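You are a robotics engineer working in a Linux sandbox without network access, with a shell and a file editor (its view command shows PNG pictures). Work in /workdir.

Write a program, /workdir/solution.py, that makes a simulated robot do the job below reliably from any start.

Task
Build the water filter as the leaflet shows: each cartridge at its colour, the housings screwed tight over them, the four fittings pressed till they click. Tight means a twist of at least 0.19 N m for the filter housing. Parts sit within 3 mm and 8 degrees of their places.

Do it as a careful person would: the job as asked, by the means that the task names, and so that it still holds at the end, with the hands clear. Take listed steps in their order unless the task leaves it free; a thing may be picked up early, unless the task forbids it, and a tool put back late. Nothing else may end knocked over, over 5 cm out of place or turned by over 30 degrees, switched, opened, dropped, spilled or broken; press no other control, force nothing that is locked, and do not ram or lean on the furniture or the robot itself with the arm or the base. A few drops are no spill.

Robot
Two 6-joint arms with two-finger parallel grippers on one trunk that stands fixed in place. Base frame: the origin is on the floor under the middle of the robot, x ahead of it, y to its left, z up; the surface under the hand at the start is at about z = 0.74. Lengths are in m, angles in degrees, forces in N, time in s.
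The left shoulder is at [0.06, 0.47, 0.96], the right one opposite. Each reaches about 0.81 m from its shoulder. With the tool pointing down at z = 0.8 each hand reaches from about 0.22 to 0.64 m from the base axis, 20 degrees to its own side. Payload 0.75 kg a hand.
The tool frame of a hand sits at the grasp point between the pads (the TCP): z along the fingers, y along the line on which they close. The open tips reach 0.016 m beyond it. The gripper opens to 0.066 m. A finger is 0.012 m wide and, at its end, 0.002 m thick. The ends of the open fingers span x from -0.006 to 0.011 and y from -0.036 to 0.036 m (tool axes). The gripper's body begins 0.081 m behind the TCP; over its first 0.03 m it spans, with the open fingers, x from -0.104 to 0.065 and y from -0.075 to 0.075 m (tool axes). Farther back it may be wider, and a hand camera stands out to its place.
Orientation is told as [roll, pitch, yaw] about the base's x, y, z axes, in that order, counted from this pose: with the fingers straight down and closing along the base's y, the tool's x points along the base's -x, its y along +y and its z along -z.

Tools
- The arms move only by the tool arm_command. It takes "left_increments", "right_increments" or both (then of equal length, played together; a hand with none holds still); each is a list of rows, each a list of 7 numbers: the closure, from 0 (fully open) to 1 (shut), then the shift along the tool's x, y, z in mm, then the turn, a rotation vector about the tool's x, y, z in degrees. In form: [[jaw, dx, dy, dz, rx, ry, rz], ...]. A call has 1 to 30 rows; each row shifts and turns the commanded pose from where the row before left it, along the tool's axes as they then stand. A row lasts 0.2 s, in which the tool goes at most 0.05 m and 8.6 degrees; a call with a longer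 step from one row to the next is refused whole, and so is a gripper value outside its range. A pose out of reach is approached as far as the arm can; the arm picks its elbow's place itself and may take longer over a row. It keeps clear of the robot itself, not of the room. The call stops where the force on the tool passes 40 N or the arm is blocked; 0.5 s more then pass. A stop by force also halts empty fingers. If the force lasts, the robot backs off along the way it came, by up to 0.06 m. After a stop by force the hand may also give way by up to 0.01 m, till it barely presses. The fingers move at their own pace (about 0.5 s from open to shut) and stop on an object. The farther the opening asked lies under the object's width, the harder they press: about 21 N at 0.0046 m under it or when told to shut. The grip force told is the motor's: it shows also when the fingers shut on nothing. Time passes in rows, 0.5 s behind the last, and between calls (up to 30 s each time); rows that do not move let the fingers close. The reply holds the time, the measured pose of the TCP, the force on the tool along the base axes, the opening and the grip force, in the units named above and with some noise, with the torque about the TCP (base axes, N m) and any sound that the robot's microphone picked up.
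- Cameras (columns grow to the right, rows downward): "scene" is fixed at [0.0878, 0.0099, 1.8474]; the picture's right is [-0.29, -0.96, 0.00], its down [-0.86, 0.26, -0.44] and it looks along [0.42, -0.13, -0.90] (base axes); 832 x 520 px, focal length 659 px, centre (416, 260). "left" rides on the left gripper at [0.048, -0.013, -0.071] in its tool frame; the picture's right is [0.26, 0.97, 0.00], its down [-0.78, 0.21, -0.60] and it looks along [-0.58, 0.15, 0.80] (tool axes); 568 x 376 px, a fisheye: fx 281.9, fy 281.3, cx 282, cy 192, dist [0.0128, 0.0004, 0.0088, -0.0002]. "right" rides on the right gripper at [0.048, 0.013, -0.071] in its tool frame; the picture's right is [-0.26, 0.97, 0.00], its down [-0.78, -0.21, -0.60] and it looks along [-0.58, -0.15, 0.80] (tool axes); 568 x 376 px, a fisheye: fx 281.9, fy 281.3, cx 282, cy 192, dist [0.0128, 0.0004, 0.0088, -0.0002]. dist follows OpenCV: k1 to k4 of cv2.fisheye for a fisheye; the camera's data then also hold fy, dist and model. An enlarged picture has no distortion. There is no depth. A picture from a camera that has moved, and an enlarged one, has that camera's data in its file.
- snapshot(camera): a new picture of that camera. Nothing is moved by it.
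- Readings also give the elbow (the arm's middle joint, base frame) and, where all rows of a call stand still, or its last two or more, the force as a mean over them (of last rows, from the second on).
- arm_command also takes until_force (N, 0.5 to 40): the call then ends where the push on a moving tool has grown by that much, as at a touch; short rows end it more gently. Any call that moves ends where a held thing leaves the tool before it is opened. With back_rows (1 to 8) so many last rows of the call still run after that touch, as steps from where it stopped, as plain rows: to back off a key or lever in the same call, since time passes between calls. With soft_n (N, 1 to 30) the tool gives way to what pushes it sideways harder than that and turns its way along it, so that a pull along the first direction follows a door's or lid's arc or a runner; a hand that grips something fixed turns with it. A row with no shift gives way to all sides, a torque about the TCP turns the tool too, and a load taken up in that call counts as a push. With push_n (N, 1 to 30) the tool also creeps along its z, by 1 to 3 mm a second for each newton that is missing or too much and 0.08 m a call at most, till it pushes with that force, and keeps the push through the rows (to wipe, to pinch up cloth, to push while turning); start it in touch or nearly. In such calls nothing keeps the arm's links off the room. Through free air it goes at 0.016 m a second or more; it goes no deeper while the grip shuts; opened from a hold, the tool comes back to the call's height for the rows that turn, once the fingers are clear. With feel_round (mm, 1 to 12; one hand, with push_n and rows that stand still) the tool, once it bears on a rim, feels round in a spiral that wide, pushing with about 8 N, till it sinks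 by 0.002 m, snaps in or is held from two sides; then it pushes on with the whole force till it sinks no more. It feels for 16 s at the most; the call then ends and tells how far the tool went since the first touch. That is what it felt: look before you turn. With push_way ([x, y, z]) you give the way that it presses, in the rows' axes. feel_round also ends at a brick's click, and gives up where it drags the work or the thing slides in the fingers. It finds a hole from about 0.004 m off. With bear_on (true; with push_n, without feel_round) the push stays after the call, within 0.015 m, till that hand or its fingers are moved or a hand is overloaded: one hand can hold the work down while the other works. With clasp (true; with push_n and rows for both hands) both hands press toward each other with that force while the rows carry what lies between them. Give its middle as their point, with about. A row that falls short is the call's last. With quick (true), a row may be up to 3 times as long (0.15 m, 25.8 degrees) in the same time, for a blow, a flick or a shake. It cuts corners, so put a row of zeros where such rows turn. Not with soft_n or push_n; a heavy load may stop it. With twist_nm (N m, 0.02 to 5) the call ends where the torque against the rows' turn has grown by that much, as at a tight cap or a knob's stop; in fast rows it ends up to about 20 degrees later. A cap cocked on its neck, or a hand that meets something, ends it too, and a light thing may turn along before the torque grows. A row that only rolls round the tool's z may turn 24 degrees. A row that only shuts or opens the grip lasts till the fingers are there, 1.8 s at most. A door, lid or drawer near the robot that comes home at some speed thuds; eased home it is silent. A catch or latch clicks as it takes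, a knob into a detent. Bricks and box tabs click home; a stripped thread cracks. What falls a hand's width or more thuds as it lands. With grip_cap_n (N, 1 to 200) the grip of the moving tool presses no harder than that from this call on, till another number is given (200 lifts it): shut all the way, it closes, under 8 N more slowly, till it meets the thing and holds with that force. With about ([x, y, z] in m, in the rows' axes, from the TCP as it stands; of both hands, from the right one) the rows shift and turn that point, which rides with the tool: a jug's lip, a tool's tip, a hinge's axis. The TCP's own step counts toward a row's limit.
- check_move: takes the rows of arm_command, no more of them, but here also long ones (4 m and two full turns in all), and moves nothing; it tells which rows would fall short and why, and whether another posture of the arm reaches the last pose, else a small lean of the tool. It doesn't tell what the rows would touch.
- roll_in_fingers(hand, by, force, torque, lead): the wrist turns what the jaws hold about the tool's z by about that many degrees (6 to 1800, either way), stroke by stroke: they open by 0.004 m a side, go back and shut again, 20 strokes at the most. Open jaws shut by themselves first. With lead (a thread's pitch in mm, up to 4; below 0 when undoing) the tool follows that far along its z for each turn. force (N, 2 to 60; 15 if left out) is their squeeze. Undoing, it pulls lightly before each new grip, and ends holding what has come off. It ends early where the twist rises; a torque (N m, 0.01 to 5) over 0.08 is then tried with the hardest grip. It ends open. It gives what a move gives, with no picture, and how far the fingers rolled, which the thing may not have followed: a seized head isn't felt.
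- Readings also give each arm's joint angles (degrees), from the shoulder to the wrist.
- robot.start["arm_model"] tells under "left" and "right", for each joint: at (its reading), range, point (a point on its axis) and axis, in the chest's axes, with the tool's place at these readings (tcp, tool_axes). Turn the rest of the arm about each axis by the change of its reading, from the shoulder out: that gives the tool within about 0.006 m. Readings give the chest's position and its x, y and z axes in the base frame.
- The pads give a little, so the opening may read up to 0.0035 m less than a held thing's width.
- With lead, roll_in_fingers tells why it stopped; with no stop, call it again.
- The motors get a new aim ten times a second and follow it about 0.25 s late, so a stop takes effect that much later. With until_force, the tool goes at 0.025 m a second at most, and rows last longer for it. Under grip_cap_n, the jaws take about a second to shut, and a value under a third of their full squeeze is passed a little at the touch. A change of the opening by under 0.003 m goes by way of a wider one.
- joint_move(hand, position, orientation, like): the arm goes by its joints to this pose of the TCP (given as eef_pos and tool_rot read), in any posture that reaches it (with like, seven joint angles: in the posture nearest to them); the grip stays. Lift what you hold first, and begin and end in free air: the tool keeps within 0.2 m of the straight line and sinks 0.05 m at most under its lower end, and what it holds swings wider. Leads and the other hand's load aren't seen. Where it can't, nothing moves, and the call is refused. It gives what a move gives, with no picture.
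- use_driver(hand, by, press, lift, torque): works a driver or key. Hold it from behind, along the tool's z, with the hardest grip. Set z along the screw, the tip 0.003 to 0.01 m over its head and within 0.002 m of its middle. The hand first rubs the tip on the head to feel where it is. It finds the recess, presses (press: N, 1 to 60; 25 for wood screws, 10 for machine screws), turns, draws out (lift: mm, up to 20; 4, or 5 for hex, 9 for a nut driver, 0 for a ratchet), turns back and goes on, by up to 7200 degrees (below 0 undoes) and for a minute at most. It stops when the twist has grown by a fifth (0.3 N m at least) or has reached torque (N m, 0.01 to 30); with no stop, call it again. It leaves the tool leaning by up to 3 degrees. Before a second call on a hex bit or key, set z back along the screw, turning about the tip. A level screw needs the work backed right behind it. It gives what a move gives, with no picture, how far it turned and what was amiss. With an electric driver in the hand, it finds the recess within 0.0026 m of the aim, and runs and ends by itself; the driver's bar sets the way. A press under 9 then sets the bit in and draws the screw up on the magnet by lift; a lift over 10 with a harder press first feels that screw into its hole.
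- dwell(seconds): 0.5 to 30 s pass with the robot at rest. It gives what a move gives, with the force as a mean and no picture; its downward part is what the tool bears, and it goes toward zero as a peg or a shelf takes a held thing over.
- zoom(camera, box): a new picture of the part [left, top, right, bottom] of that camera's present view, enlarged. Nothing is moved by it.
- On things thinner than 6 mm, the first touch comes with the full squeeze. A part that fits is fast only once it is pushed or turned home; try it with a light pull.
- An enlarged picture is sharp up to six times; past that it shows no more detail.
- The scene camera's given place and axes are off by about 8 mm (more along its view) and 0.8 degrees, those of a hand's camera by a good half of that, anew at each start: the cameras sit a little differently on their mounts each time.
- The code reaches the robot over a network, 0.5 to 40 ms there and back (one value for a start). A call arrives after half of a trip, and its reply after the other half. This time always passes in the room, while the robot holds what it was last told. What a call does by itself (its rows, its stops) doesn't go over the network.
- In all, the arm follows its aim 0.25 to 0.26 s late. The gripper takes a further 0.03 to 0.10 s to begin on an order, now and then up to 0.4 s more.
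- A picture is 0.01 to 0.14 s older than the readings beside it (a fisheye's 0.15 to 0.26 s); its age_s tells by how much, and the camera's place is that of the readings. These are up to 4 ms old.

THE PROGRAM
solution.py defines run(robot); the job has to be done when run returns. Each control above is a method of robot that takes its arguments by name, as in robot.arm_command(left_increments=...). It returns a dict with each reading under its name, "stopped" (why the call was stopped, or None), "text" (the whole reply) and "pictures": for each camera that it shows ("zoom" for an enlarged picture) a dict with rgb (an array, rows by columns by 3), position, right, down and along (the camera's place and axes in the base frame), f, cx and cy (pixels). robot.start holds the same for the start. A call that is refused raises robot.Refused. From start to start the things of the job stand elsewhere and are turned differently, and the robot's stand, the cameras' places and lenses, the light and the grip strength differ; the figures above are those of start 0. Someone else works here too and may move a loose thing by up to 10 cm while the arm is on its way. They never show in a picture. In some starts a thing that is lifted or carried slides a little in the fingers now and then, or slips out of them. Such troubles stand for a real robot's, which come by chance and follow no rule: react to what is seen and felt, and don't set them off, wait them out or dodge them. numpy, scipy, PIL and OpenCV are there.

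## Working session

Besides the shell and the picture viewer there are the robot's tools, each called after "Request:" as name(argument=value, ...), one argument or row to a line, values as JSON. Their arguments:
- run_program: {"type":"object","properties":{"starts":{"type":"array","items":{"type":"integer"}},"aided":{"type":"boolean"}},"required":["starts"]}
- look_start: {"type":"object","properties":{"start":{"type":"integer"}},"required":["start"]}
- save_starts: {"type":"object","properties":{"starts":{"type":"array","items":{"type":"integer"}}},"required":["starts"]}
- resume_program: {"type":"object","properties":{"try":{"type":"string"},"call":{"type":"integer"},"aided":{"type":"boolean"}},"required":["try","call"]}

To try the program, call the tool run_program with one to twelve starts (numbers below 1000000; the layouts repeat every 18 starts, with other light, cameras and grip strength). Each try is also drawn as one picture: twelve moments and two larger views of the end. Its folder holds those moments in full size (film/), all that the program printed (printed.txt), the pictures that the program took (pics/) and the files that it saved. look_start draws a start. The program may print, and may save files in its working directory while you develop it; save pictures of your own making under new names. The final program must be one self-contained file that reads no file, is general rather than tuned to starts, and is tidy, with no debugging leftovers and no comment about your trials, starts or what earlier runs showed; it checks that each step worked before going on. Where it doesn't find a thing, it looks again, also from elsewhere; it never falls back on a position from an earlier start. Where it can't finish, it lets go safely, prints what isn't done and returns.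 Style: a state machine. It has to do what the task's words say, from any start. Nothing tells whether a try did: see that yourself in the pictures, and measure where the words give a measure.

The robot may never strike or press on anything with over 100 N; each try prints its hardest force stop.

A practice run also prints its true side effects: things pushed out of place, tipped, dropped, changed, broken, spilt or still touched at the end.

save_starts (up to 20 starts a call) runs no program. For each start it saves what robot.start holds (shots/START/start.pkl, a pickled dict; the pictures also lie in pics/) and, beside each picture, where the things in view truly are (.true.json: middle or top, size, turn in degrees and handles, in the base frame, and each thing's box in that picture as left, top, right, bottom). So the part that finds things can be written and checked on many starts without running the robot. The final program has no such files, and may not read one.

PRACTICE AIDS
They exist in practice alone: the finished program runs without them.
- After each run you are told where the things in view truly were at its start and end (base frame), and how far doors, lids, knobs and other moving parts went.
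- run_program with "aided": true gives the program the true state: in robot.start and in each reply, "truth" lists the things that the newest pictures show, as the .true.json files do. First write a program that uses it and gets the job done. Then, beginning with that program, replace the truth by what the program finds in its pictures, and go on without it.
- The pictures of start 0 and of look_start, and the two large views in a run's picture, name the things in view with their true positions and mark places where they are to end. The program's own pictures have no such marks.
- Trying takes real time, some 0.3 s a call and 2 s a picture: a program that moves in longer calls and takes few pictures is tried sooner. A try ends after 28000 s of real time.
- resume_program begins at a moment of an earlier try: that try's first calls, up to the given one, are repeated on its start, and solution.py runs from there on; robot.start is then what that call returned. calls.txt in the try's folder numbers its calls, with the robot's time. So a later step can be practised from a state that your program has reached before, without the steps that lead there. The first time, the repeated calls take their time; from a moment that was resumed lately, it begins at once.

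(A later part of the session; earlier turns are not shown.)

```bash
cd /workdir; cat src/h_plan.py
```

```text
# ------------------------------------------------------------------------------------ grasps

PINCH = np.array([3.5, 0, 13]) * MM         # the point between the fingertips that takes a part
HOVER = 0.045
GRAZE = 2.5 * MM                            # so much a grasp may be missed by where the fingertips meet the table
AZIMUTHS = np.arange(24) * 15 * DEG
LEANS = np.array([0, *(side * lean for lean in (12, 24, 34, 43, 51, 58, 65, 77, 90, 103, 115, 124, 133, 142) for side in (1, -1))]) * DEG


@dataclass
class Grip:
    """Where the fingers pinch a part, in millimetres; with no closing line, anyhow across its axis."""
    centre: tuple
    width: float
    cost: float = 0.0
    closing: tuple = None
    azimuths: tuple = tuple(AZIMUTHS)


@dataclass
class Seat:
    """Where a part goes on the base, and how far it travels into that place; in millimetres."""
    place: tuple
    height: float
    depth: float
    turn: float = 0.0

    @property
    def pose(self):
        return frame(rot_z(self.turn), np.array([*self.place, self.height]) * MM)


PAST_NOZZLE = tuple((half + side * angle) * DEG for half in (0, 180) for side in (1, -1) for angle in (25, 31, 36, 41))
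CARTRIDGE_GRIPS = [Grip((0, 0, 72), 38.8), Grip((0, 0, 50), 38.8, 0.4)]
GRIPS = {SEDIMENT: CARTRIDGE_GRIPS, CARBON: CARTRIDGE_GRIPS, FINE: CARTRIDGE_GRIPS,
         HOUSING: [Grip((0, 0, 88), 54), Grip((0, 0, 62), 54, 0.3), Grip((0, 0, 36), 54, 0.9)],
         STOPPER: [Grip((0, 0, 22.5), 16.4)],
         KNOB: [Grip((0, 0, 12), 26.3), Grip((0, 0, 9.5), 19, 1.0, (0, 0, 1))],
         ELBOW: [Grip((0, 0, 30), 18), Grip((0, 0, 34.5), 18, 0.5, None, PAST_NOZZLE), Grip((0, 0, 20.5), 18, 0.8),
                 Grip((8, 0, 30), 34, 0.1, (1, 0, 0)), Grip((0, 0, 19.5), 38.9, 0.6, (0, 0, 1))],
         SPOUT: [Grip((0, 0, 23), 24.9), Grip((0, 0, 48), 9, 1.0), Grip((0, 0, 70), 9, 1.4),
                 Grip((7.6, 0, 98.2), 9, 1.6, (-1, 0, 1)), Grip((26, 0, 105.8), 9, 1.8, (0, 0, 1))]}
CARTRIDGE_SEATS = {kind: Seat(place, 9.7, 16) for kind, place in zip((SEDIMENT, CARBON, FINE), BOSSES)}
HOUSING_SEATS = [Seat(place, 7, 94) for place in BOSSES]
FITTING_SEATS = {STOPPER: Seat(VENT, -12.4, 12.4), KNOB: Seat(TAP, 1.5, 12.5),
                 ELBOW: Seat(INLET, -13, 13, np.pi), SPOUT: Seat(OUTLET, -12.4, 12.4, -np.pi / 2)}


def leaned(azimuth, lean):
    """Tool axes with the fingers leaning from straight down toward this azimuth."""
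    return rot_z(azimuth) @ rot_y(-lean) @ TOOL_DOWN


def raised(pose, height):
    return shift(UP * height) @ pose


def opening_for(width):
    return min(width + 0.014, OPEN)


def place_points(poses, points):
    return points @ np.swapaxes(poses[..., :3, :3], -1, -2) + poses[..., None, :3, 3]


class Grasps:
    """The ways to hold one kind of part, as tool poses in the part's frame.

    Grasps of one family hold the part alike: on a round part they differ only in azimuth.
    """

    def __init__(self, kind):
        rows = []
        for number, grip in enumerate(GRIPS[kind]):
            centres, radii, room = gripper_balls(grip.width * MM + 1 * MM)
            if grip.closing is None:
                turns = [(k, leaned(azimuth, lean)) for k, lean in enumerate(LEANS) for azimuth in grip.azimuths]
            else:
                turns = [(side, turn_onto(np.eye(3)[1], way * np.array(grip.closing)) @ leaned(0, lean))
                         for side, way in enumerate((1, -1)) for lean in np.arange(45) * 8 * DEG]
            for k, axes in turns:
                pose = frame(axes, np.array(grip.centre) * MM - axes @ PINCH)
                if np.all(kind.shape.distance(apply(pose, centres)) > radii + (room - 2 * MM) * (room > 4.5 * MM) - 0.3 * MM):
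                    rows.append((pose, grip.width * MM, number * len(LEANS) + k if kind.round else len(rows), grip.cost))
        self.kind = kind
        self.poses, self.widths, self.families, self.costs = (np.array(column) for column in zip(*rows))
        self.ways_in = {}

    def way_in(self, up):
        """Which grasps the open fingers reach from above, when this direction of the part is up."""
        key = tuple(np.round(up, 2))
        if key not in self.ways_in:
            free = (self.poses[:, :3, 2] @ up < -0.33) & (np.abs(self.poses[:, :3, 1] @ up) < 0.4)
            for width in np.unique(self.widths):
                centres, radii, _ = gripper_balls(opening_for(width))
                for lift in (0, 0.012, 0.026, HOVER):
                    some = free & (self.widths == width)
                    points = place_points(self.poses[some], centres) + up * lift
                    free[some] = np.all(self.kind.shape.distance(points) > radii + 1.5 * MM, 1)
            self.ways_in[key] = free
        return self.ways_in[key]

    def by_family(self, costs):
        least = np.full((*costs.shape[:-1], self.families.max() + 1), np.inf)
        np.minimum.at(least.T, self.families, costs.T)
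        return least


# ---------------------------------------------------------------------------------- planning

@dataclass
class Stop:
    """A place to put a part."""
    support: Thing          # what the part is put on or in; None for the table or the board's top
    local: np.ndarray       # the part's pose there, in the frame of that support
    depth: float            # how far it travels into its place

    @property
    def pose(self):
        return self.local if self.support is None else self.support.pose @ self.local


@dataclass
class Leg:
    """One pick and place."""
    cost: float
    arm: Arm
    thing: Thing
    grasp: np.ndarray       # the tool's pose in the part's frame
    width: float
    stop: Stop
    origin: Stop            # where the part was taken from
    failures: int = 0


@dataclass
class Stroke:
    """An arc through which one hand can turn a housing."""
    arm: Arm
    place: tuple
    lean: float
    first: float            # azimuths in the frame of the base; the hand turns from first down to last
    last: float
    at: float               # where it is now


class Planner:
    def __init__(self, world):
        self.world = world
        self.grasps = {kind: Grasps(kind) for kind in GRIPS}
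        self.barred = []        # arms and tool poses at which a pick failed

    # -- clearance

    def clearance(self, centres, radii, obstacles):
        """For each set of balls, the least gap to the table and to the obstacles, up to 3 cm."""
        gaps = np.minimum(centres[..., 2] - TABLE - radii, 0.03)
        radii = np.broadcast_to(radii, gaps.shape)
        low = centres - (radii + 0.03)[..., None]
        high = centres + (radii + 0.03)[..., None]
        for shape, pose in obstacles:
            points = apply(pose, shape.points)
            near = low[..., 2] < points[:, 2].max(initial=0)
            near[near] = np.all((low[near] < points.max(0, initial=-9)) & (high[near] > points.min(0, initial=9)), -1)
            gaps[near] = np.minimum(gaps[near], shape.distance(apply(inverse(pose), centres[near])) - radii[near])
        return gaps.min(-1)

    def obstacles(self, *left_out):
        world = self.world
        things = [(thing.shape, thing.pose) for thing in world.known(*left_out)]
        return things + [(TRUNK, np.eye(4)), (world.clothes if world.board.known else UNSEEN, np.eye(4))]

    @staticmethod
    def assembled(base_pose, kind):
        """The base at this pose as it is built when such a part's turn comes, as obstacles."""
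        seats = [(HOUSING, seat) for seat in HOUSING_SEATS] + list(FITTING_SEATS.items())
        count = 3 + list(FITTING_SEATS).index(kind) if kind in FITTING_SEATS else 3 * (kind is HOUSING)
        return [(BASE.shape, base_pose)] + [(earlier.shape, base_pose @ seat.pose) for earlier, seat in seats[:count]]

    def strain(self, arm, tools, lifts):
        """The cost of the arm's postures at these tool poses and straight above them."""
        costs = np.zeros(len(tools))
        for lift in lifts:
            live = np.isfinite(costs)
            angles = joint_angles(arm.shoulder, raised(tools[live], lift)) - arm.errors[:6]
            margin = joint_margin(angles)
            cost = np.maximum(1 - margin / (14 * DEG), 0) ** 2 + 0.1 * np.abs(angles[:, 3]) + 0.04 * np.abs(angles[:, 5])
            costs[live] = np.maximum(costs[live], np.where(margin > 0, cost, np.inf))
        return costs

    def tool_costs(self, arm, tools, width, obstacles, lift, lenient=False):
        """The cost of taking or leaving a part at each tool pose; infinite where it can't be done."""
        costs = self.strain(arm, tools, (lift, 0.0)) + 0.5 * (0.9 + tools[:, 2, 2]).clip(0)
        centres, radii, room = gripper_balls(opening_for(width))
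        radii = radii + room - lenient * np.maximum(room / 2, 2 * MM)
        some = np.nonzero(np.isfinite(costs))[0]
        for chunk in np.array_split(some, len(some) // 4000 + 1):
            points = place_points(tools[chunk], centres)
            clear = self.clearance(points, radii, obstacles) > 0
            spare = self.clearance(points[clear, 12:], radii[12:], obstacles)
            costs[chunk[clear]] += 1.2 * np.maximum(1 - spare / 0.012, 0) ** 2
            costs[chunk[~clear]] = np.inf
        return costs

    def grasp_costs(self, arm, kind, poses, obstacles, lift, lenient):
        """The cost of each grasp on a part at each of the poses."""
        grasps = self.grasps[kind]
        costs = np.full((len(poses), len(grasps.poses)), np.inf)
        open_ways = np.array([grasps.way_in(pose[2, :3]) for pose in poses])
        for width in np.unique(grasps.widths):
            at, which = np.nonzero(open_ways & (grasps.widths == width))
            costs[at, which] = self.tool_costs(arm, poses[at] @ grasps.poses[which], width, obstacles, lift, lenient)
        return costs + grasps.costs + 6 * (poses[:, 2, :3] @ grasps.poses[:, :3, 1].T) ** 2

    # -- pick and place

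    def free_spots(self, thing, obstacles):
        """A few level places with room to put the thing down: near each arm, and between them."""
        world = self.world
        x, y = np.meshgrid(np.arange(-0.29, 0.3, 0.02), np.arange(-0.15, 0.27, 0.02))
        spots = apply(world.board.pose, np.column_stack([x.ravel(), y.ravel(), 0 * x.ravel()]))
        levels = world.level(spots[:, None] + circle(UP, 12)[0] * (thing.radius + 0.008))
        spots[:, 2] = levels[:, 0] + 0.01
        room = np.min([shape.distance(apply(inverse(pose), spots)) for shape, pose in obstacles if shape is not BOARD.shape], 0)
        good = (np.ptp(levels, axis=1) == 0) & (room > thing.radius + 0.015)
        spots, room = spots[good], np.minimum(room[good] - thing.radius, 0.06) + 0.5 * np.minimum(spots[good, 0] - 0.32, 0)
        reaches = [norm((spots - arm.shoulder)[:, :2]) for arm in world.arms]
        chosen = [Fitter.distinct(spots[np.argsort(weight * np.maximum(reach - 0.42, 0) - room)], np.eye(3), 0.07, count)
                  for reach, weight, count in ((np.maximum(*reaches), 1.0, 3), (np.minimum(*reaches), 0.3, 8))]
        return Fitter.distinct(np.vstack(chosen), np.eye(3), 0.03, 10) - UP * 0.01

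    def level_stops(self, thing, obstacles):
        """Places for laying or standing the thing on the board or the table."""
        kind, spots, stops = thing.kind, self.free_spots(thing, obstacles), []
        for rest, odds in kind.rests:
            upright = rest[2, 2] > 0.99
            if odds > -0.1 and (upright or not kind.round or thing.pose[2, 2] < 0.7):
                for spot in spots:
                    for yaw in [0.0] if upright else AZIMUTHS[::2]:
                        pose = frame(rot_z(yaw) @ rest, spot) @ shift(-thing.pivot)
                        stops.append(Stop(None, raised(pose, spot[2] - apply(pose, thing.shape.points)[:, 2].min()), 0.0))
        return self.with_room(thing, stops, obstacles)

    def hole_stops(self, thing, obstacles):
        """Places for standing the thing in a hole of the board's blocks."""
        if thing.kind not in (STOPPER, ELBOW, SPOUT):
            return []
        depth = FITTING_SEATS[thing.kind].depth * MM
        stops = [Stop(self.world.board, frame(rot_z(yaw), hole - UP * depth), depth)
                 for hole in np.array(HOLDERS) * MM for yaw in ([0.0] if thing.kind.round else AZIMUTHS[::2])]
        return self.with_room(thing, stops, obstacles)

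    def with_room(self, thing, stops, obstacles):
        others = [entry for entry in obstacles if entry[0] is not BOARD.shape]
        points = place_points(np.array([stop.pose for stop in stops]).reshape(-1, 4, 4), thing.shape.points)
        gaps = self.clearance(np.maximum(points, (-9, -9, TABLE + 0.01)), 0.0, others)
        return [stop for stop, gap in zip(stops, gaps) if gap > 0.008]

    def costs_at(self, kind, poses, obstacles, lift=HOVER, lenient=False):
        """The cost of each grasp for each arm, on a part at each of the poses."""
        return np.array([self.grasp_costs(arm, kind, np.array(poses), obstacles, lift, lenient) for arm in self.world.arms])

    def stop_costs(self, kind, stops, obstacles, lenient):
        costs = self.costs_at(kind, [stop.pose for stop in stops], obstacles)
        if lenient:
            costs = np.minimum(costs, self.costs_at(kind, [raised(stop.pose, GRAZE) for stop in stops], obstacles, 0.025, True) + 3)
        return costs

    def seat_costs(self, kind, seat, obstacles):
        return self.costs_at(kind, [self.world.base.pose @ seat.pose], obstacles, seat.depth * MM + 0.025)

    def start_costs(self, thing, obstacles):
        """The cost of each grasp on the part where it is; those like ones that failed there cost more."""
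        grasps = self.grasps[thing.kind]
        costs = self.stop_costs(thing.kind, [Stop(None, thing.pose, 0.0)], obstacles, True)[:, 0]
        for arm, tool in self.barred:
            if norm(tool[:3, 3] - thing.middle) < thing.radius + 0.02:
                alike = np.sum(grasps.poses[:, :3, :3] * (thing.pose[:3, :3].T @ tool[:3, :3]), (1, 2)) > 2.85
                costs[self.world.arms.index(arm), alike] += 1.5
        return costs

    def costs_onward(self, kind, stops, at_stops, at_seat):
        """The least cost of bringing a part from each of the stops to its seat, by way of others if need be."""
        grasps = self.grasps[kind]
        between, last = grasps.by_family(at_stops), grasps.by_family(at_seat)
        fees = np.array([2.0 + (stop.support is None) * ((stop.local[2, 2] < 0.99) * kind.round + 2 * (kind is STOPPER)) for stop in stops])
        onward = last
        for _ in range(3):
            costs = (between + onward).min((0, 2)) + fees
            onward = np.minimum(last, (between + costs[:, None]).min(1, keepdims=True))
        return costs

    def cheapest_leg(self, thing, starts, stops, at_stops, onward):
        """The leg to one of the stops that costs least, with what is to follow from there; or None."""
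        grasps = self.grasps[thing.kind]
        totals = grasps.by_family(starts)[:, None] + grasps.by_family(at_stops) + np.array(onward)[:, None]
        if not np.isfinite(totals.min()):
            return None
        arm, number, family = np.unravel_index(totals.argmin(), totals.shape)
        pick, put = (np.where(grasps.families == family, costs, np.inf).argmin() for costs in (starts[arm], at_stops[arm, number]))
        stop = stops[number]
        stop.local = stop.local @ grasps.poses[put] @ inverse(grasps.poses[pick])
        return Leg(totals.min(), self.world.arms[arm], thing, grasps.poses[pick], grasps.widths[pick], stop, Stop(None, thing.pose, 0.0))

    def next_leg(self, thing, seat):
        """The first leg of the cheapest way to bring the thing to its seat, or None."""
        obstacles, goal = self.obstacles(thing), Stop(self.world.base, seat.pose, seat.depth * MM)
        starts, at_seat = self.start_costs(thing, obstacles), self.seat_costs(thing.kind, seat, obstacles)
        legs = [self.cheapest_leg(thing, starts, [goal], at_seat, [0.0])]
        if starts.min() < np.inf and at_seat.min() < np.inf and (legs[0] is None or legs[0].cost > 2.5):
            stops = self.level_stops(thing, obstacles) + self.hole_stops(thing, obstacles)
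            if stops:
                at_stops = self.stop_costs(thing.kind, stops, obstacles, starts.min() > 3)
                legs.append(self.cheapest_leg(thing, starts, stops, at_stops, self.costs_onward(thing.kind, stops, at_stops, at_seat)))
        return min(filter(None, legs), key=lambda leg: leg.cost, default=None)

    def in_its_turn(self, thing):
        """The obstacles that there will be when this part's turn comes."""
        return self.obstacles(thing) + self.assembled(self.world.base.pose, thing.kind)[1:] * (thing.kind in FITTING_SEATS)

    def is_crowded(self, thing, move):
        """Whether a loose part will be hard to take once the board has moved and the housings stand."""
        with self.world.supposing(move):
            if self.world.base.distance(thing.points).min() > 0.12 and thing.points[:, 0].min() > 0.3:
                return False
            later = self.start_costs(thing, self.in_its_turn(thing)).min()
        return later > 2.5 and later > self.start_costs(thing, self.obstacles(thing)).min() + 1

    def leg_aside(self, thing, seat, keep_out, move):
        """A leg that puts the thing clear of these shapes, where it is well placed once the board has moved."""
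        world, kind = self.world, thing.kind
        starts = self.start_costs(thing, self.obstacles(thing))
        with world.supposing(move):
            later = self.in_its_turn(thing)
            stops = self.level_stops(thing, later + [(shape, shift(move)) for shape in keep_out]) + self.hole_stops(thing, later)
            if move.any():
                stops = [stop for stop in stops if world.level(stop.pose[None, :3, 3])[0] > TABLE]
            if not stops:
                return None
            at_seat = self.seat_costs(kind, seat, self.assembled(world.base.pose, kind)[:None if kind in FITTING_SEATS else 1])
            onward = self.costs_onward(kind, stops, self.stop_costs(kind, stops, later, True), np.minimum(at_seat, 30))
        if move.any():      # beside a hand there is room for a low part in the long block, and no more
            onward[[stop.support is not None and (stop.local[0, 3] > 0 or kind is SPOUT) for stop in stops]] = np.inf
        stops = [stop if stop.support else Stop(None, shift(-move) @ stop.local, 0.0) for stop in stops]
        return self.cheapest_leg(thing, starts, stops, self.stop_costs(kind, stops, self.obstacles(thing), True), onward)

    def fit_stop(self, leg, stops):
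        """The best of the stops for the part as it now sits in the hand, or None."""
        thing = leg.thing
        turns = [frame(rot_z(spin)) for spin in (wrap(np.arange(48) * 7.5 * DEG) if thing.kind.round else [0.0])]
        stops = [Stop(stop.support, stop.local @ turn, stop.depth) for stop in stops for turn in turns]
        if not stops:
            return None
        tools = raised(np.array([stop.pose for stop in stops]) @ inverse(thing.local), GRAZE)
        costs = self.tool_costs(leg.arm, tools, leg.width, self.obstacles(thing), max(stop.depth for stop in stops) + 0.015, True)
        costs += 0.3 * (np.arange(len(stops)) % len(turns) > 0)
        return stops[costs.argmin()] if np.isfinite(costs.min()) else None

    # -- screwing

    @staticmethod
    def screw_grasp(place, lean, azimuth):
        """The tool's pose on a housing, in the frame of the base."""
        axes = leaned(azimuth, lean)
        return frame(axes, np.array([*place, 93]) * MM - axes @ (PINCH * (lean != 0, 1, 1)))

    def best_stroke(self, base_pose, place, obstacles):
        """The widest arc, leaning the hand no more than pays."""
        centres, radii, room = gripper_balls(OPEN)
        step, best, merit = 5 * DEG, None, 0.0
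        azimuths = np.arange(-72, 73) * step
        for lean in np.array([0, 14, 22, 30, 38, 46, 54, 62]) * DEG:
            tools = base_pose @ np.array([self.screw_grasp(place, lean, azimuth) for azimuth in azimuths[:72]])
            clear = self.clearance(place_points(tools, centres), radii + room, obstacles) > 0
            for arm in self.world.arms:
                angles = joint_angles(arm.shoulder, tools) - arm.errors[:6]
                good = clear & (joint_margin(angles) > 3 * DEG) & np.isfinite(self.strain(arm, tools, (0.035,)))
                length = 0
                for k in range(len(azimuths)):
                    smooth = np.abs(angles[k % 72] - angles[(k - 1) % 72]).max() < 3 * step
                    length = (length + 1 if smooth else 1) if good[k % 72] else 0
                    if (length - 1) * step * (1 - 0.25 * lean) > merit:
                        best = Stroke(arm, place, lean, azimuths[k], azimuths[k - length + 1], azimuths[k])
                        merit = (length - 1) * step * (1 - 0.25 * lean)
        return best

    # -- ways through the air

    def arm_clearance(self, arm, postures, obstacles):
        """The tool's places, and the least gap round the forearm, the hand and what it holds."""
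        centres, radii, _ = gripper_balls(arm.gap)
        if arm.held is not None:
            centres = np.vstack([centres, apply(arm.held.local, arm.held.shape.points[::2])])
        links = [chain(arm.shoulder, angles) for angles in postures]
        tools = np.array([tool for tool, _, _ in links])
        forearms = np.array([np.linspace(places[2], places[3], 6) for _, _, places in links])
        radii = np.concatenate([[0.045] * 6, radii, np.zeros(len(centres) - len(radii))])
        return tools[:, :3, 3], self.clearance(np.concatenate([forearms, place_points(tools, centres)], 1), radii, obstacles)

    def waypoints(self, arm, angles):
        """Postures above and behind this one."""
        tool = chain(arm.shoulder, angles)[0]
        back = -rot_z(angles[0])[:, 0]
        steps = [UP * rise + back * inward for rise, inward in ((0.04, 0), (0.09, 0), (0.16, 0), (0.04, 0.04), (0.09, 0.07), (0.17, 0.14))]
        steps += [-tool[:3, 2] * length for length in (0.04, 0.08)]
        postures = [joint_angles(arm.shoulder, shift(step) @ tool) for step in steps]
        postures.append(np.array([angles[0], -12 * DEG, 82 * DEG, 0, 85 * DEG, angles[5] / 2]))
        return [posture for posture in postures if joint_margin(posture) > 0]

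    def route(self, arm, goal):
        """Postures that lead to the goal clear of everything, or None."""
        others = [(other.shape(), np.eye(4)) for other in self.world.arms if other is not arm]
        obstacles = self.obstacles(arm.held) + others
        nodes = np.array([arm.angles, goal, *self.waypoints(arm, arm.angles), *self.waypoints(arm, goal)])
        ends, end_gaps = self.arm_clearance(arm, nodes[:2], obstacles)
        for margin, ramp in ((0.028, 0.3), (0.012, 0.1), (0.005, 0.0), (0.0, -0.1)):
            lengths = norm((nodes[:, None] - nodes) * (2, 2, 1.5, 1, 1, 0.7)) + 0.25
            checked = set()
            while True:
                total, before = dijkstra(lengths, indices=0, return_predecessors=True)
                if not np.isfinite(total[1]):
                    break
                path = [1]
                while path[0] != 0:
                    path.insert(0, before[path[0]])
                for a, b in zip(path, path[1:]):
                    if (a, b) not in checked:
                        postures = np.linspace(nodes[a], nodes[b], int(lengths[a, b] / 0.06) + 2)
                        places, gaps = self.arm_clearance(arm, postures, obstacles)
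                        needed = (end_gaps + ramp * norm(places[:, None] - ends)).min(1).clip(max=margin) - 2 * MM
                        if np.any(gaps < needed):
                            lengths[a, b] = np.inf
                            break
                        checked.add((a, b))
                else:
                    return list(nodes[path[1:]])
        return None

    def viewpoint(self, arm, target, distance, earlier=()):
        """A posture from which the hand camera sees the target, unlike the earlier ones; or None."""
        lens = arm.camera.local
        sight = unit(lens[:3, 2] - 0.35 * lens[:3, 1])      # past the fingertips
        axes = [leaned(azimuth, lean * DEG) for azimuth in AZIMUTHS[::2] for lean in (-35, -18, 0, 18, 35, 50, 65)]
        tools = np.array([frame(turn, target - turn @ (lens[:3, 3] + sight * distance * far)) for turn in axes for far in (1, 1.3, 1.7)])
        postures = joint_angles(arm.shoulder, tools)
        eyes = place_points(tools, lens[None, :3, 3])[:, 0]
        rays = unit(target - eyes)
        costs = 0.25 * norm(postures - arm.angles) + 2 * norm(eyes - target) / distance + 2.5 * rays[:, 2]
        for posture in earlier:
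            costs += 3 * np.exp(-norm(postures - posture) ** 2 / 0.8)
        for thing in self.world.known(arm.held):
            if thing.distance(target[None])[0] > 2 * MM:
                back = inverse(thing.pose)
                costs += 3 * thing.shape.hides(apply(back, target), apply(back, eyes), 0.005)
        good = np.nonzero((joint_margin(postures) > 4 * DEG) & (rays[:, 2] < -0.35))[0]
        obstacles = self.obstacles(arm.held)
        for k in good[np.argsort(costs[good])]:
            if self.arm_clearance(arm, postures[k:k + 1], obstacles)[1][0] > 0.028 and tools[k, 2, 3] > TABLE + 0.14:
                return postures[k]
        return None
```

```bash
cd /workdir; cat src/g_world.py
```

```text
# ------------------------------------------------------------------------------------- world

STANDING, UPSIDE_DOWN = np.eye(3), rot_x(np.pi)
LYING, LYING_OVER = rot_x(np.pi / 2), rot_x(-np.pi / 2)
UNSEEN = Shape().box((200, -800, 740), (950, 500, 880))       # where things may stand
TRUNK = Shape().box((-200, -620, 500), (195, 620, 838))


@dataclass(eq=False)
class Kind:
    name: str
    shape: Shape
    middle: tuple               # a point near its centre, in millimetres
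    rests: tuple                # the ways in which it can rest on a level surface, and their odds
    round: bool = True
    colour: tuple = None        # the usual colour as View.colours gives it, and the tolerance
    probes: tuple = ()          # heights on its axis where it shows this colour
    bore: float = 0.0           # a radius that passes its bore, in millimetres
    roughness: float = 0.15     # how far its edges may lie from the model's, in millimetres
    support: float = 0.5        # how much of its outline a picture must bear out


def cartridge_kind(name, colour, tolerance):
    return Kind(name, cartridge_shape(), (0, 0, 45.6), ((STANDING, 0), (LYING, -0.08)),
                colour=(colour, tolerance), probes=(15, 35, 55, 75), bore=13.5)


FINGERS = Kind("fingers", finger_bodies(0), (0, 0, 0), ())
BASE = Kind("filter base", base_shape(), (0, 0, 0), ((STANDING, 0),), False)
BOARD = Kind("board", board_shape(), (0, 0, 0), ((STANDING, 0),), False, roughness=0.5, support=0.45)
LEAFLET = Kind("leaflet", leaflet_shape(), (0, 70, 132), ((STANDING, 0),), False, roughness=3.0, support=0.35)
SEDIMENT = cartridge_kind("sediment cartridge", (-0.3, 0.07, -0.2), (0.5, 0.09, 0.16))
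CARBON = cartridge_kind("carbon cartridge", (-1.55, 0, 0), (0.85, 0.18, 0.25))
FINE = cartridge_kind("fine cartridge", (-1.0, -0.4, 0.5), (0.8, 0.25, 0.25))
HOUSING = Kind("housing", housing_shape(), (0, 0, 55.5), ((STANDING, 0), (LYING, -0.03), (UPSIDE_DOWN, -0.2)),
               colour=((-0.75, -0.17, 0.07), (0.5, 0.15, 0.17)), probes=(45, 60, 75, 90), support=0.45)
STOPPER = Kind("vent stopper", stopper_shape(), (0, 0, 19), ((STANDING, 0), (LYING, -0.08), (UPSIDE_DOWN, -0.15)),
               colour=((-1.0, 0.85, -0.1), (0.9, 0.35, 0.4)), probes=(18, 22, 26), roughness=0.3, support=0.55)
KNOB = Kind("tap knob", knob_shape(), (0, 0, 9.5), ((STANDING, 0), (LYING, -0.2)),
            colour=((-1.4, 0, 0), (0.85, 0.18, 0.25)), probes=(5, 10, 15), roughness=0.3, support=0.6)
ELBOW = Kind("inlet elbow", elbow_shape(), (4, 0, 24), ((LYING, 0), (LYING_OVER, 0), (UPSIDE_DOWN, -0.25)), False,
             colour=((-0.8, 0.01, 0), (0.7, 0.13, 0.2)), probes=(16, 24, 32), roughness=0.3, support=0.6)
SPOUT = Kind("spout", spout_shape(), (15, 0, 55), ((rot_x(1.67), 0), (rot_x(-1.67), 0)), False,
             roughness=0.5, support=0.5)


class Thing(Body):
    """A thing in the room.  Its parent is the arm that holds it or the base that it sits in."""

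    def __init__(self, belief, kind, parent=None):
        super().__init__(belief, np.eye(4), spread(0), parent, np.array(kind.middle) * MM)
        self.kind, self.shape, self.known = kind, kind.shape, False
        self.radius = norm(self.shape.points - self.pivot).max()

    @property
    def points(self):
        return apply(self.pose, self.shape.points)

    def distance(self, points):
        return self.shape.distance(apply(inverse(self.pose), points))


@dataclass
class Lead:
    """A place where a picture may show a thing."""
    view: View
    rest: np.ndarray        # the pose in which the thing would rest there
    doubt: np.ndarray
    match: Match
    odds: float

    @property
    def merit(self):
        return self.match.merit + self.odds


class World:
    """What is known of the room, and how pictures add to it."""

    AREA = np.array([(0.2, -0.75), (0.95, 0.45)])

    def __init__(self, robot):
        self.robot, self.belief = robot, Belief()
        self.arms = [Arm(robot, self.belief, side) for side in ("right", "left")]
        self.lens = robot.start["pictures"]["scene"]
        self.camera = Camera(self.belief, camera_pose(self.lens), spread(8 * MM, 12 * MM, 0.8 * DEG))
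        kinds = BOARD, BASE, LEAFLET, FINE, CARBON, SEDIMENT, HOUSING, HOUSING, HOUSING, STOPPER, KNOB, ELBOW, SPOUT
        self.things = [Thing(self.belief, kind) for kind in kinds]
        self.board, self.base, self.leaflet, *self.parts = self.things
        self.fingers = {arm: Thing(self.belief, FINGERS, arm) for arm in self.arms}
        self.clothes = Shape()
        self.mirages = []       # kinds and places that the scene camera showed and a hand camera did not

    def known(self, *left_out):
        return [thing for thing in self.things if thing.known and thing not in left_out]

    def level(self, points):
        """The height of the table, the board, its blocks or the base under each point."""
        height = np.full(points.shape[:-1], TABLE)
        for thing, top in ((self.board, TABLE + BOARD_THICKNESS), (self.base, TABLE + BOARD_THICKNESS + BASE_HEIGHT)):
            local = apply(inverse(thing.pose), points)
            for corners in thing.shape.points[:8 * len(thing.shape.hulls) * thing.known].reshape(-1, 8, 3):
                low, high = corners.min(0), corners.max(0)
                height[np.all((local[..., :2] > low[:2]) & (local[..., :2] < high[:2]), -1)] = top + high[2]
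        return height

    def sockets(self, kind):
        """Where the foot of such a part is when it stands in a hole of the board's blocks or of the base."""
        if kind not in (STOPPER, ELBOW, SPOUT):
            return np.zeros((0, 3))
        holes = np.array([(*place, 0) for place in (INLET, VENT, OUTLET)])
        return np.vstack([apply(self.board.pose, np.array(HOLDERS) * MM), apply(self.base.pose, holes * MM)]) - UP * 12 * MM

    def riders(self):
        """The board and what rests on it."""
        loose = [thing for thing in self.known(self.board, self.leaflet) if thing.parent is None]
        return [self.board] + [thing for thing in loose if self.level(thing.middle[None])[0] > TABLE]

    @contextmanager
    def supposing(self, move):
        """Within this, the board and what rests on it are taken to be shifted by so much."""
        places = [(thing, thing.local) for thing in self.riders()]
        for thing, place in places:
            thing.local = shift(move) @ place
        try:
            yield
        finally:
            for thing, place in places:
                thing.local = place

    def ground(self, thing):
        """Takes in that a loose part rests on what is under it."""
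        if thing.pose[2, 2] > 0.9 and np.any(norm((self.sockets(thing.kind) - thing.pose[:3, 3]) * (1, 1, 0.4)) < 6 * MM):
            return
        points = thing.points
        levels = self.level(points[:, None] + circle(UP, 4)[0] * 4 * MM)
        surely, perhaps = points[:, 2] - levels.min(1), points[:, 2] - levels.max(1)
        gaps = surely if surely.min() < 0 else perhaps
        if surely.min() < 0 or 0 < perhaps.min() < 8 * MM:
            self.belief.observe(thing.jacobian(points[gaps.argmin()])[2], -gaps.min(), 0.7 * MM)

    # -- pictures of the scene camera

    def scene_pixels(self, points):
        local = apply(inverse(self.camera.pose), points)
        return local[:, :2] / local[:, 2:] * self.lens["f"] + (self.lens["cx"], self.lens["cy"])

    def scene_zoom(self, corner, size):
        return self.robot.zoom(camera="scene", box=[*corner.tolist(), *(corner + size).tolist()])["pictures"]["zoom"]

    def close_up(self, points):
        """An enlarged picture from the scene camera that takes in these points."""
        whole, pixels = np.array(self.lens["rgb"].shape[1::-1]), self.scene_pixels(points)
        size = whole * np.clip(np.max((np.ptp(pixels, axis=0) + 12) / whole), 1 / 6, 1)
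        corner = np.clip((pixels.min(0) + pixels.max(0) - size) / 2, 0, whole - size)
        return View(self.scene_zoom(corner, size), self.camera)

    def overview(self):
        """The scene camera's whole view, pieced together at twice its size."""
        half = np.array(self.lens["rgb"].shape[1::-1]) / 2
        tiles = [[self.scene_zoom(half * (column, row), half) for column in (0, 1)] for row in (0, 1)]
        rgb = np.vstack([np.hstack([tile["rgb"] for tile in row]) for row in tiles])
        return View({**tiles[0][0], "rgb": rgb}, self.camera)

    # -- measuring

    def members(self, thing):
        """The shapes by which to fit a thing; while it is lost, what sits on it counts as well."""
        riders = [other for other in self.things if other.parent is thing and not thing.known]
        return [(thing.shape, np.eye(4))] + [(other.shape, other.local) for other in riders]

    def fitter(self, view, thing):
        view.pose = view.camera.pose
        hiders = [(other.shape, other.pose, -2.5 * MM if other is self.board else 1 * MM) for other in self.known(thing)
                  if (other.parent is not thing or thing.known) and (other is not self.board or thing in self.parts)]
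        for arm in self.arms:
            if arm.camera is view.camera:
                hiders.append((finger_bodies(arm.gap), arm.pose, 1 * MM))
            elif view.camera is self.camera:
                hiders.append((arm.shape(), np.eye(4), 0))
        return Fitter(view, self.members(thing), thing.pivot, hiders, thing.kind.roughness * MM)

    def measure(self, view, thing, effort=1.0, start=None, fitter=None):
        """Fits the thing near where it is believed to be.  None: too little of it is in view."""
        fitter = fitter or self.fitter(view, thing)
        pivot = thing.middle
        jacobian = thing.jacobian(pivot) - view.camera.jacobian(pivot)
        prior = jacobian @ self.belief.covariance @ jacobian.T + spread(0.15 * MM, tilt=0.05 * DEG) ** 2
        doubt = np.linalg.cholesky(prior)
        if len(fitter.outline(thing.pose)[0]) < 20:
            return None
        match = fitter.fit(thing.pose, doubt, effort) if start is None else fitter.refine(start, thing.pose, doubt, (3, 2))
        if match.support < thing.kind.support or match.strain > 6.5:
            return False
        self.belief.update(jacobian, prior, twist_between(thing.pose, match.pose, pivot), match.information)
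        return True

    def track(self, view, thing, doubts):
        """Measures the thing, allowing for ever greater movement until it is found."""
        fitter, kept = self.fitter(view, thing), self.belief.covariance.copy()
        for number, doubt in enumerate(doubts):
            thing.loosen(doubt)
            seen = self.measure(view, thing, 1 + number, fitter=fitter)
            if seen:
                if thing in self.parts and thing.parent is None:
                    self.ground(thing)
                return True
            self.belief.covariance = kept.copy()
            if seen is None:
                return None
        return False

    def is_there(self, view, thing):
        """Whether the picture bears out the thing's place.  None: too little of it is in view."""
        fitter = self.fitter(view, thing)
        whole = len(Fitter(view, fitter.members, thing.pivot).outline(thing.pose, border=None)[0])
        match = fitter.refine(thing.pose, thing.pose, spread(2 * MM, tilt=0.002 / thing.radius), (5, 3, 2))
        return None if match.count < max(0.6 * whole, 12) else match.support > 0.8 * thing.kind.support

    def refresh(self):
        """Forgets the places of things that the scene camera no longer shows there."""
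        loose = [thing for thing in self.known(self.board, self.leaflet) if thing.parent is None]
        view = self.close_up(np.vstack([thing.points for thing in loose]))
        for thing in loose:
            if self.is_there(view, thing) is False and self.is_there(self.close_up(thing.points), thing) is False:
                thing.known = False

    def take_white(self, view):
        """Notes how this camera shows the white top of the base."""
        top = apply(self.base.pose, np.array([(x, -16, 0) for x in range(-120, 121, 10)]) * MM)
        pixels = view.project(top)
        x, y = pixels[view.contains(pixels)].astype(int).T
        if len(x) > 5:
            view.camera.white = np.percentile(view.rgb[y, x], 75, axis=0)

    # -- finding

    def has_colour(self, view, kind, points):
        """Whether the picture has the kind's colour at each point, or round it where a bore may be in the way."""
        mean, tolerance = kind.colour
        ring = np.vstack([np.zeros(3), circle(view.pose[:3, 2], 6)[0] * kind.bore * MM])
        fits = np.all(np.abs(view.colours(view.project(points[:, None] + ring)) - mean) < tolerance, -1)
        return fits[:, 0] | (fits.sum(1) > 3)

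    def places(self, view, thing, rest, step, near):
        """Where the thing's middle might be if it rests in this way."""
        kind = thing.kind
        low, high = self.AREA if near is None else (near[:2] - 0.13, near[:2] + 0.13)
        x, y = np.meshgrid(*(np.arange(a, b, step) for a, b in zip(low, high + (0.12 * (kind is LEAFLET), 0))))
        places = np.column_stack([x.ravel(), y.ravel(), 0 * x.ravel()])
        ground = {BASE: TABLE + BOARD_THICKNESS + BASE_HEIGHT - 26.5 * MM, BOARD: TABLE, LEAFLET: TABLE}
        foot = 0.45 * np.ptp(thing.shape.points[:, 1]) * np.vstack([np.eye(2, 3), -np.eye(2, 3)])
        level = ground[kind] if kind in ground else np.sort(self.level(places[:, None] + foot), 1)[:, 1:3].mean(1)
        places[:, 2] = level - ((thing.shape.points - thing.pivot) @ rest[2]).min()
        places = places[view.contains(view.project(places)) & ((places - view.eye) @ view.pose[:3, 2] > 0.05)]
        if kind.colour:
            places = places[self.has_colour(view, kind, places)]
        if thing in self.parts and len(places):
            places = places[view.is_busy(places, min(thing.radius, 0.035)) & (self.clothes.distance(places) > -0.02)]
            for other in self.known(thing, self.board):
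                if other.kind is not HOUSING:
                    back = inverse(other.pose)
                    places = places[~other.shape.hides(apply(back, view.eye), apply(back, places), -2 * MM)]
        return places

    def sweep(self, view, thing, rest, places, step):
        """Rough poses at which the thing's outline lies on edges of the picture, best first."""
        fitter, found = Fitter(view, self.members(thing), thing.pivot), []
        if thing.kind.round and abs(rest[2, 2]) > 0.99:
            mains, turns = [0.0], [0.0]
        else:
            mains = [-np.pi / 2] if thing.kind in (BOARD, LEAFLET) else np.arange(6) * np.pi / 3
            count = int(np.ceil(np.pi / 3 * thing.radius / (1.5 * step)))
            turns = (np.arange(count) - (count - 1) / 2) * np.pi / 3 / count
        size = np.median(norm(places - view.eye)) * (0.2 if thing in self.parts and np.ptp(thing.shape.points @ rest[2]) < 0.06 else 0.11)
        cells = np.floor((places - places.min(0))[:, :2] / size) @ (1, 1000)
        for cell in np.unique(cells):
            group = places[cells == cell]
            centre = group[norm(group - group.mean(0)).argmin()]
            for main in mains:
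                found += fitter.slide(frame(rot_z(main) @ rest, centre) @ shift(-thing.pivot), group, turns, step)
        return sorted(found, key=lambda entry: -entry[0])

    def rest_doubt(self, thing, pose, across, yaw):
        """The doubt about a thing that rests on something, given that about its place and turn."""
        if thing not in self.parts:
            return spread(across, *{BASE: (2 * MM, 0.7 * DEG), BOARD: (0.5 * MM, 0.1 * DEG), LEAFLET: (6 * MM, DEG)}[thing.kind], yaw)
        uneven = np.ptp(self.level(apply(pose, thing.pivot + 1.15 * (thing.shape.points - thing.pivot)))) > 0
        if abs(pose[2, 2]) < 0.99 or not thing.kind.round:
            return spread(across, (5 if uneven else 1.5) * MM, (10 if uneven else 6) * DEG, yaw)
        return spread(across, (5 if uneven else 1) * MM, (8 if uneven and thing.kind is KNOB else 0.7) * DEG, DEG)

    def try_out(self, view, thing, rough, step, count, odds):
        """Fits the thing at the best few of the rough poses."""
        fitter, tried, leads, least = self.fitter(view, thing), [], [], 0.0
        for score, pose in rough[:120]:
            fresh = all(np.any(np.array(gap_between(pose, other)) > (2 * step, 0.5)) for other in tried)
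            if len(tried) < count and score > least and fresh and self.has_room(thing, pose):
                tried, least = tried + [pose], max(least, 0.55 * score)
                doubt = self.rest_doubt(thing, pose, step, step / thing.radius)
                doubt += spread(0) if thing in self.parts else spread(0, 10 * MM, 0.7 * DEG, 0)
                match = fitter.fit(pose, doubt, 0.15, 1)
                hidden = 1 - match.count / max(len(Fitter(view, fitter.members, thing.pivot).outline(match.pose, border=None)[0]), 1)
                if match.count >= 12 and self.looks_like(view, thing.kind, match.pose):
                    leads.append(Lead(view, pose, doubt, match, odds - hidden ** 2 * (thing in self.parts)))
        return leads

    def look_closer(self, thing, lead, pictures):
        points = apply(lead.match.pose, thing.shape.points)
        shown = [view for view in pictures if view.contains(view.project(points), 20).all()]
        pictures += [] if shown else [self.close_up(points)]
        view = shown[0] if shown else pictures[-1]
        match = self.fitter(view, thing).refine(lead.match.pose, lead.rest, lead.doubt, (8, 5, 3, 2))
        return Lead(view, lead.rest, lead.doubt, match, lead.odds)

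    def propped(self, thing, lead):
        """Leads for a small part that leans on something, near another lead."""
        step, rough = 2 * MM, []
        grid = np.array([(x, y, 0) for x in range(-5, 6) for y in range(-5, 6)]) * step
        for tilt in np.arange(25, 130, 22) * DEG:
            for spin in [0.0] if thing.kind.round else np.arange(12) * np.pi / 6:
                rest = rot_x(tilt) @ rot_z(spin)
                middle = apply(lead.match.pose, thing.pivot)
                height = self.level(middle[None])[0] - ((thing.shape.points - thing.pivot) @ rest[2]).min()
                rough += self.sweep(lead.view, thing, rest, lead.view.on_level(lead.view.project(middle), height) + grid, step)[:3]
        return self.try_out(lead.view, thing, sorted(rough, key=lambda entry: -entry[0]), step, 5, -0.05)

    def find(self, view, thing, near=None):
        """Looks for the thing all over the picture, or near a place."""
        thing.known, kind, leads = False, thing.kind, []
        step = 0.004 + 0.03 * thing.radius
        for number, (rest, odds) in enumerate(kind.rests):
            if (kind, number) not in view.sweeps:
                places = self.places(view, thing, rest, step, near)
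                view.sweeps[kind, number] = self.sweep(view, thing, rest, places, step) if len(places) else []
            leads += self.try_out(view, thing, view.sweeps[kind, number], step, 3 if odds else 5, odds)
        places = self.sockets(kind) + UP * thing.pivot[2]
        places = places[view.contains(view.project(places))]
        if len(places):
            places = (places[:, None] + circle(UP, 12)[0] * thing.pivot[0]).reshape(-1, 3)
            seated = self.try_out(view, thing, self.sweep(view, thing, STANDING, places, step), step, 2, 0.0)
            leads += [lead for lead in seated if lead.match.pose[2, 2] > np.cos(9 * DEG)]
        for lead in leads if view.camera is self.camera else []:
            middle = apply(lead.match.pose, thing.pivot)
            lead.odds -= 0.1 * sum(other is kind and norm(place - middle) < 0.012 for other, place in self.mirages)
        leads.sort(key=lambda lead: -lead.merit)
        leads = [lead for lead in leads[:4] if lead.merit > max(0.6 * kind.support, 0.75 * leads[0].merit)]
        if view.camera is self.camera and thing in self.parts:
            pictures = []
            leads = sorted((self.look_closer(thing, lead, pictures) for lead in leads), key=lambda lead: -lead.merit)
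        if leads and thing.radius < 0.03 and leads[0].merit < 0.76:
            leads += self.propped(thing, leads[0])
        best = max(leads, key=lambda lead: lead.merit, default=None)
        if best and best.merit > kind.support - 0.05:
            thing.put(best.rest, self.rest_doubt(thing, best.rest, 0.05, 0.2))
            thing.known = bool(self.measure(best.view, thing, start=best.match.pose))
            if thing.known and thing in self.parts:
                self.ground(thing)
        return thing.known

    def has_room(self, thing, pose):
        core = apply(pose, thing.pivot + 0.6 * (thing.shape.points[::5] - thing.pivot))
        return thing not in self.parts or all(other.distance(core).min() > -6 * MM * (other is self.base)
                                              for other in self.known(thing, self.board, self.leaflet))

    def looks_like(self, view, kind, pose):
        return not kind.colour or self.has_colour(view, kind, apply(pose, np.outer(kind.probes, UP) * MM)).mean() > 0.5

    def find_clothes(self, view):
        """Takes large patches of strong colour on the table for heaps of cloth."""
        cell = 0.005
        x, y = np.meshgrid(np.arange(0.1, 1.0, cell), np.arange(-0.95, 0.65, cell))
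        ground = np.dstack([x, y, 0 * x + TABLE + 0.03])
        pixels = view.project(ground)
        strong = (norm(view.colours(pixels)[..., 1:]) > 0.55) & view.contains(pixels)
        strong = cv2.morphologyEx(np.uint8(strong), cv2.MORPH_CLOSE, np.ones((3, 3)))
        strong = cv2.morphologyEx(strong, cv2.MORPH_OPEN, cv2.getStructuringElement(cv2.MORPH_ELLIPSE, (13, 13)))
        count, labels = cv2.connectedComponents(cv2.erode(strong, np.ones((5, 5))))
        self.clothes = Shape()
        for label in range(1, count):
            patch = ground[labels == label][:, :2]
            rim = patch[(patch @ circle(UP, 10)[0][:, :2].T).argmax(0)]
            crown = (rim + patch.mean(0)) / 2
            corners = [(*xy, z) for ring, z in ((rim, TABLE), (rim, TABLE + 0.03), (crown, TABLE + 0.085)) for xy in ring]
            self.clothes.hull(np.array(corners) / MM)

    def survey(self):
        """Looks with the scene camera for everything whose place isn't known."""
        view = self.overview()
        for thing in self.things:
            if not thing.known and self.find(view, thing) and thing is self.base:
                self.take_white(view)
                self.find_clothes(view)
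```

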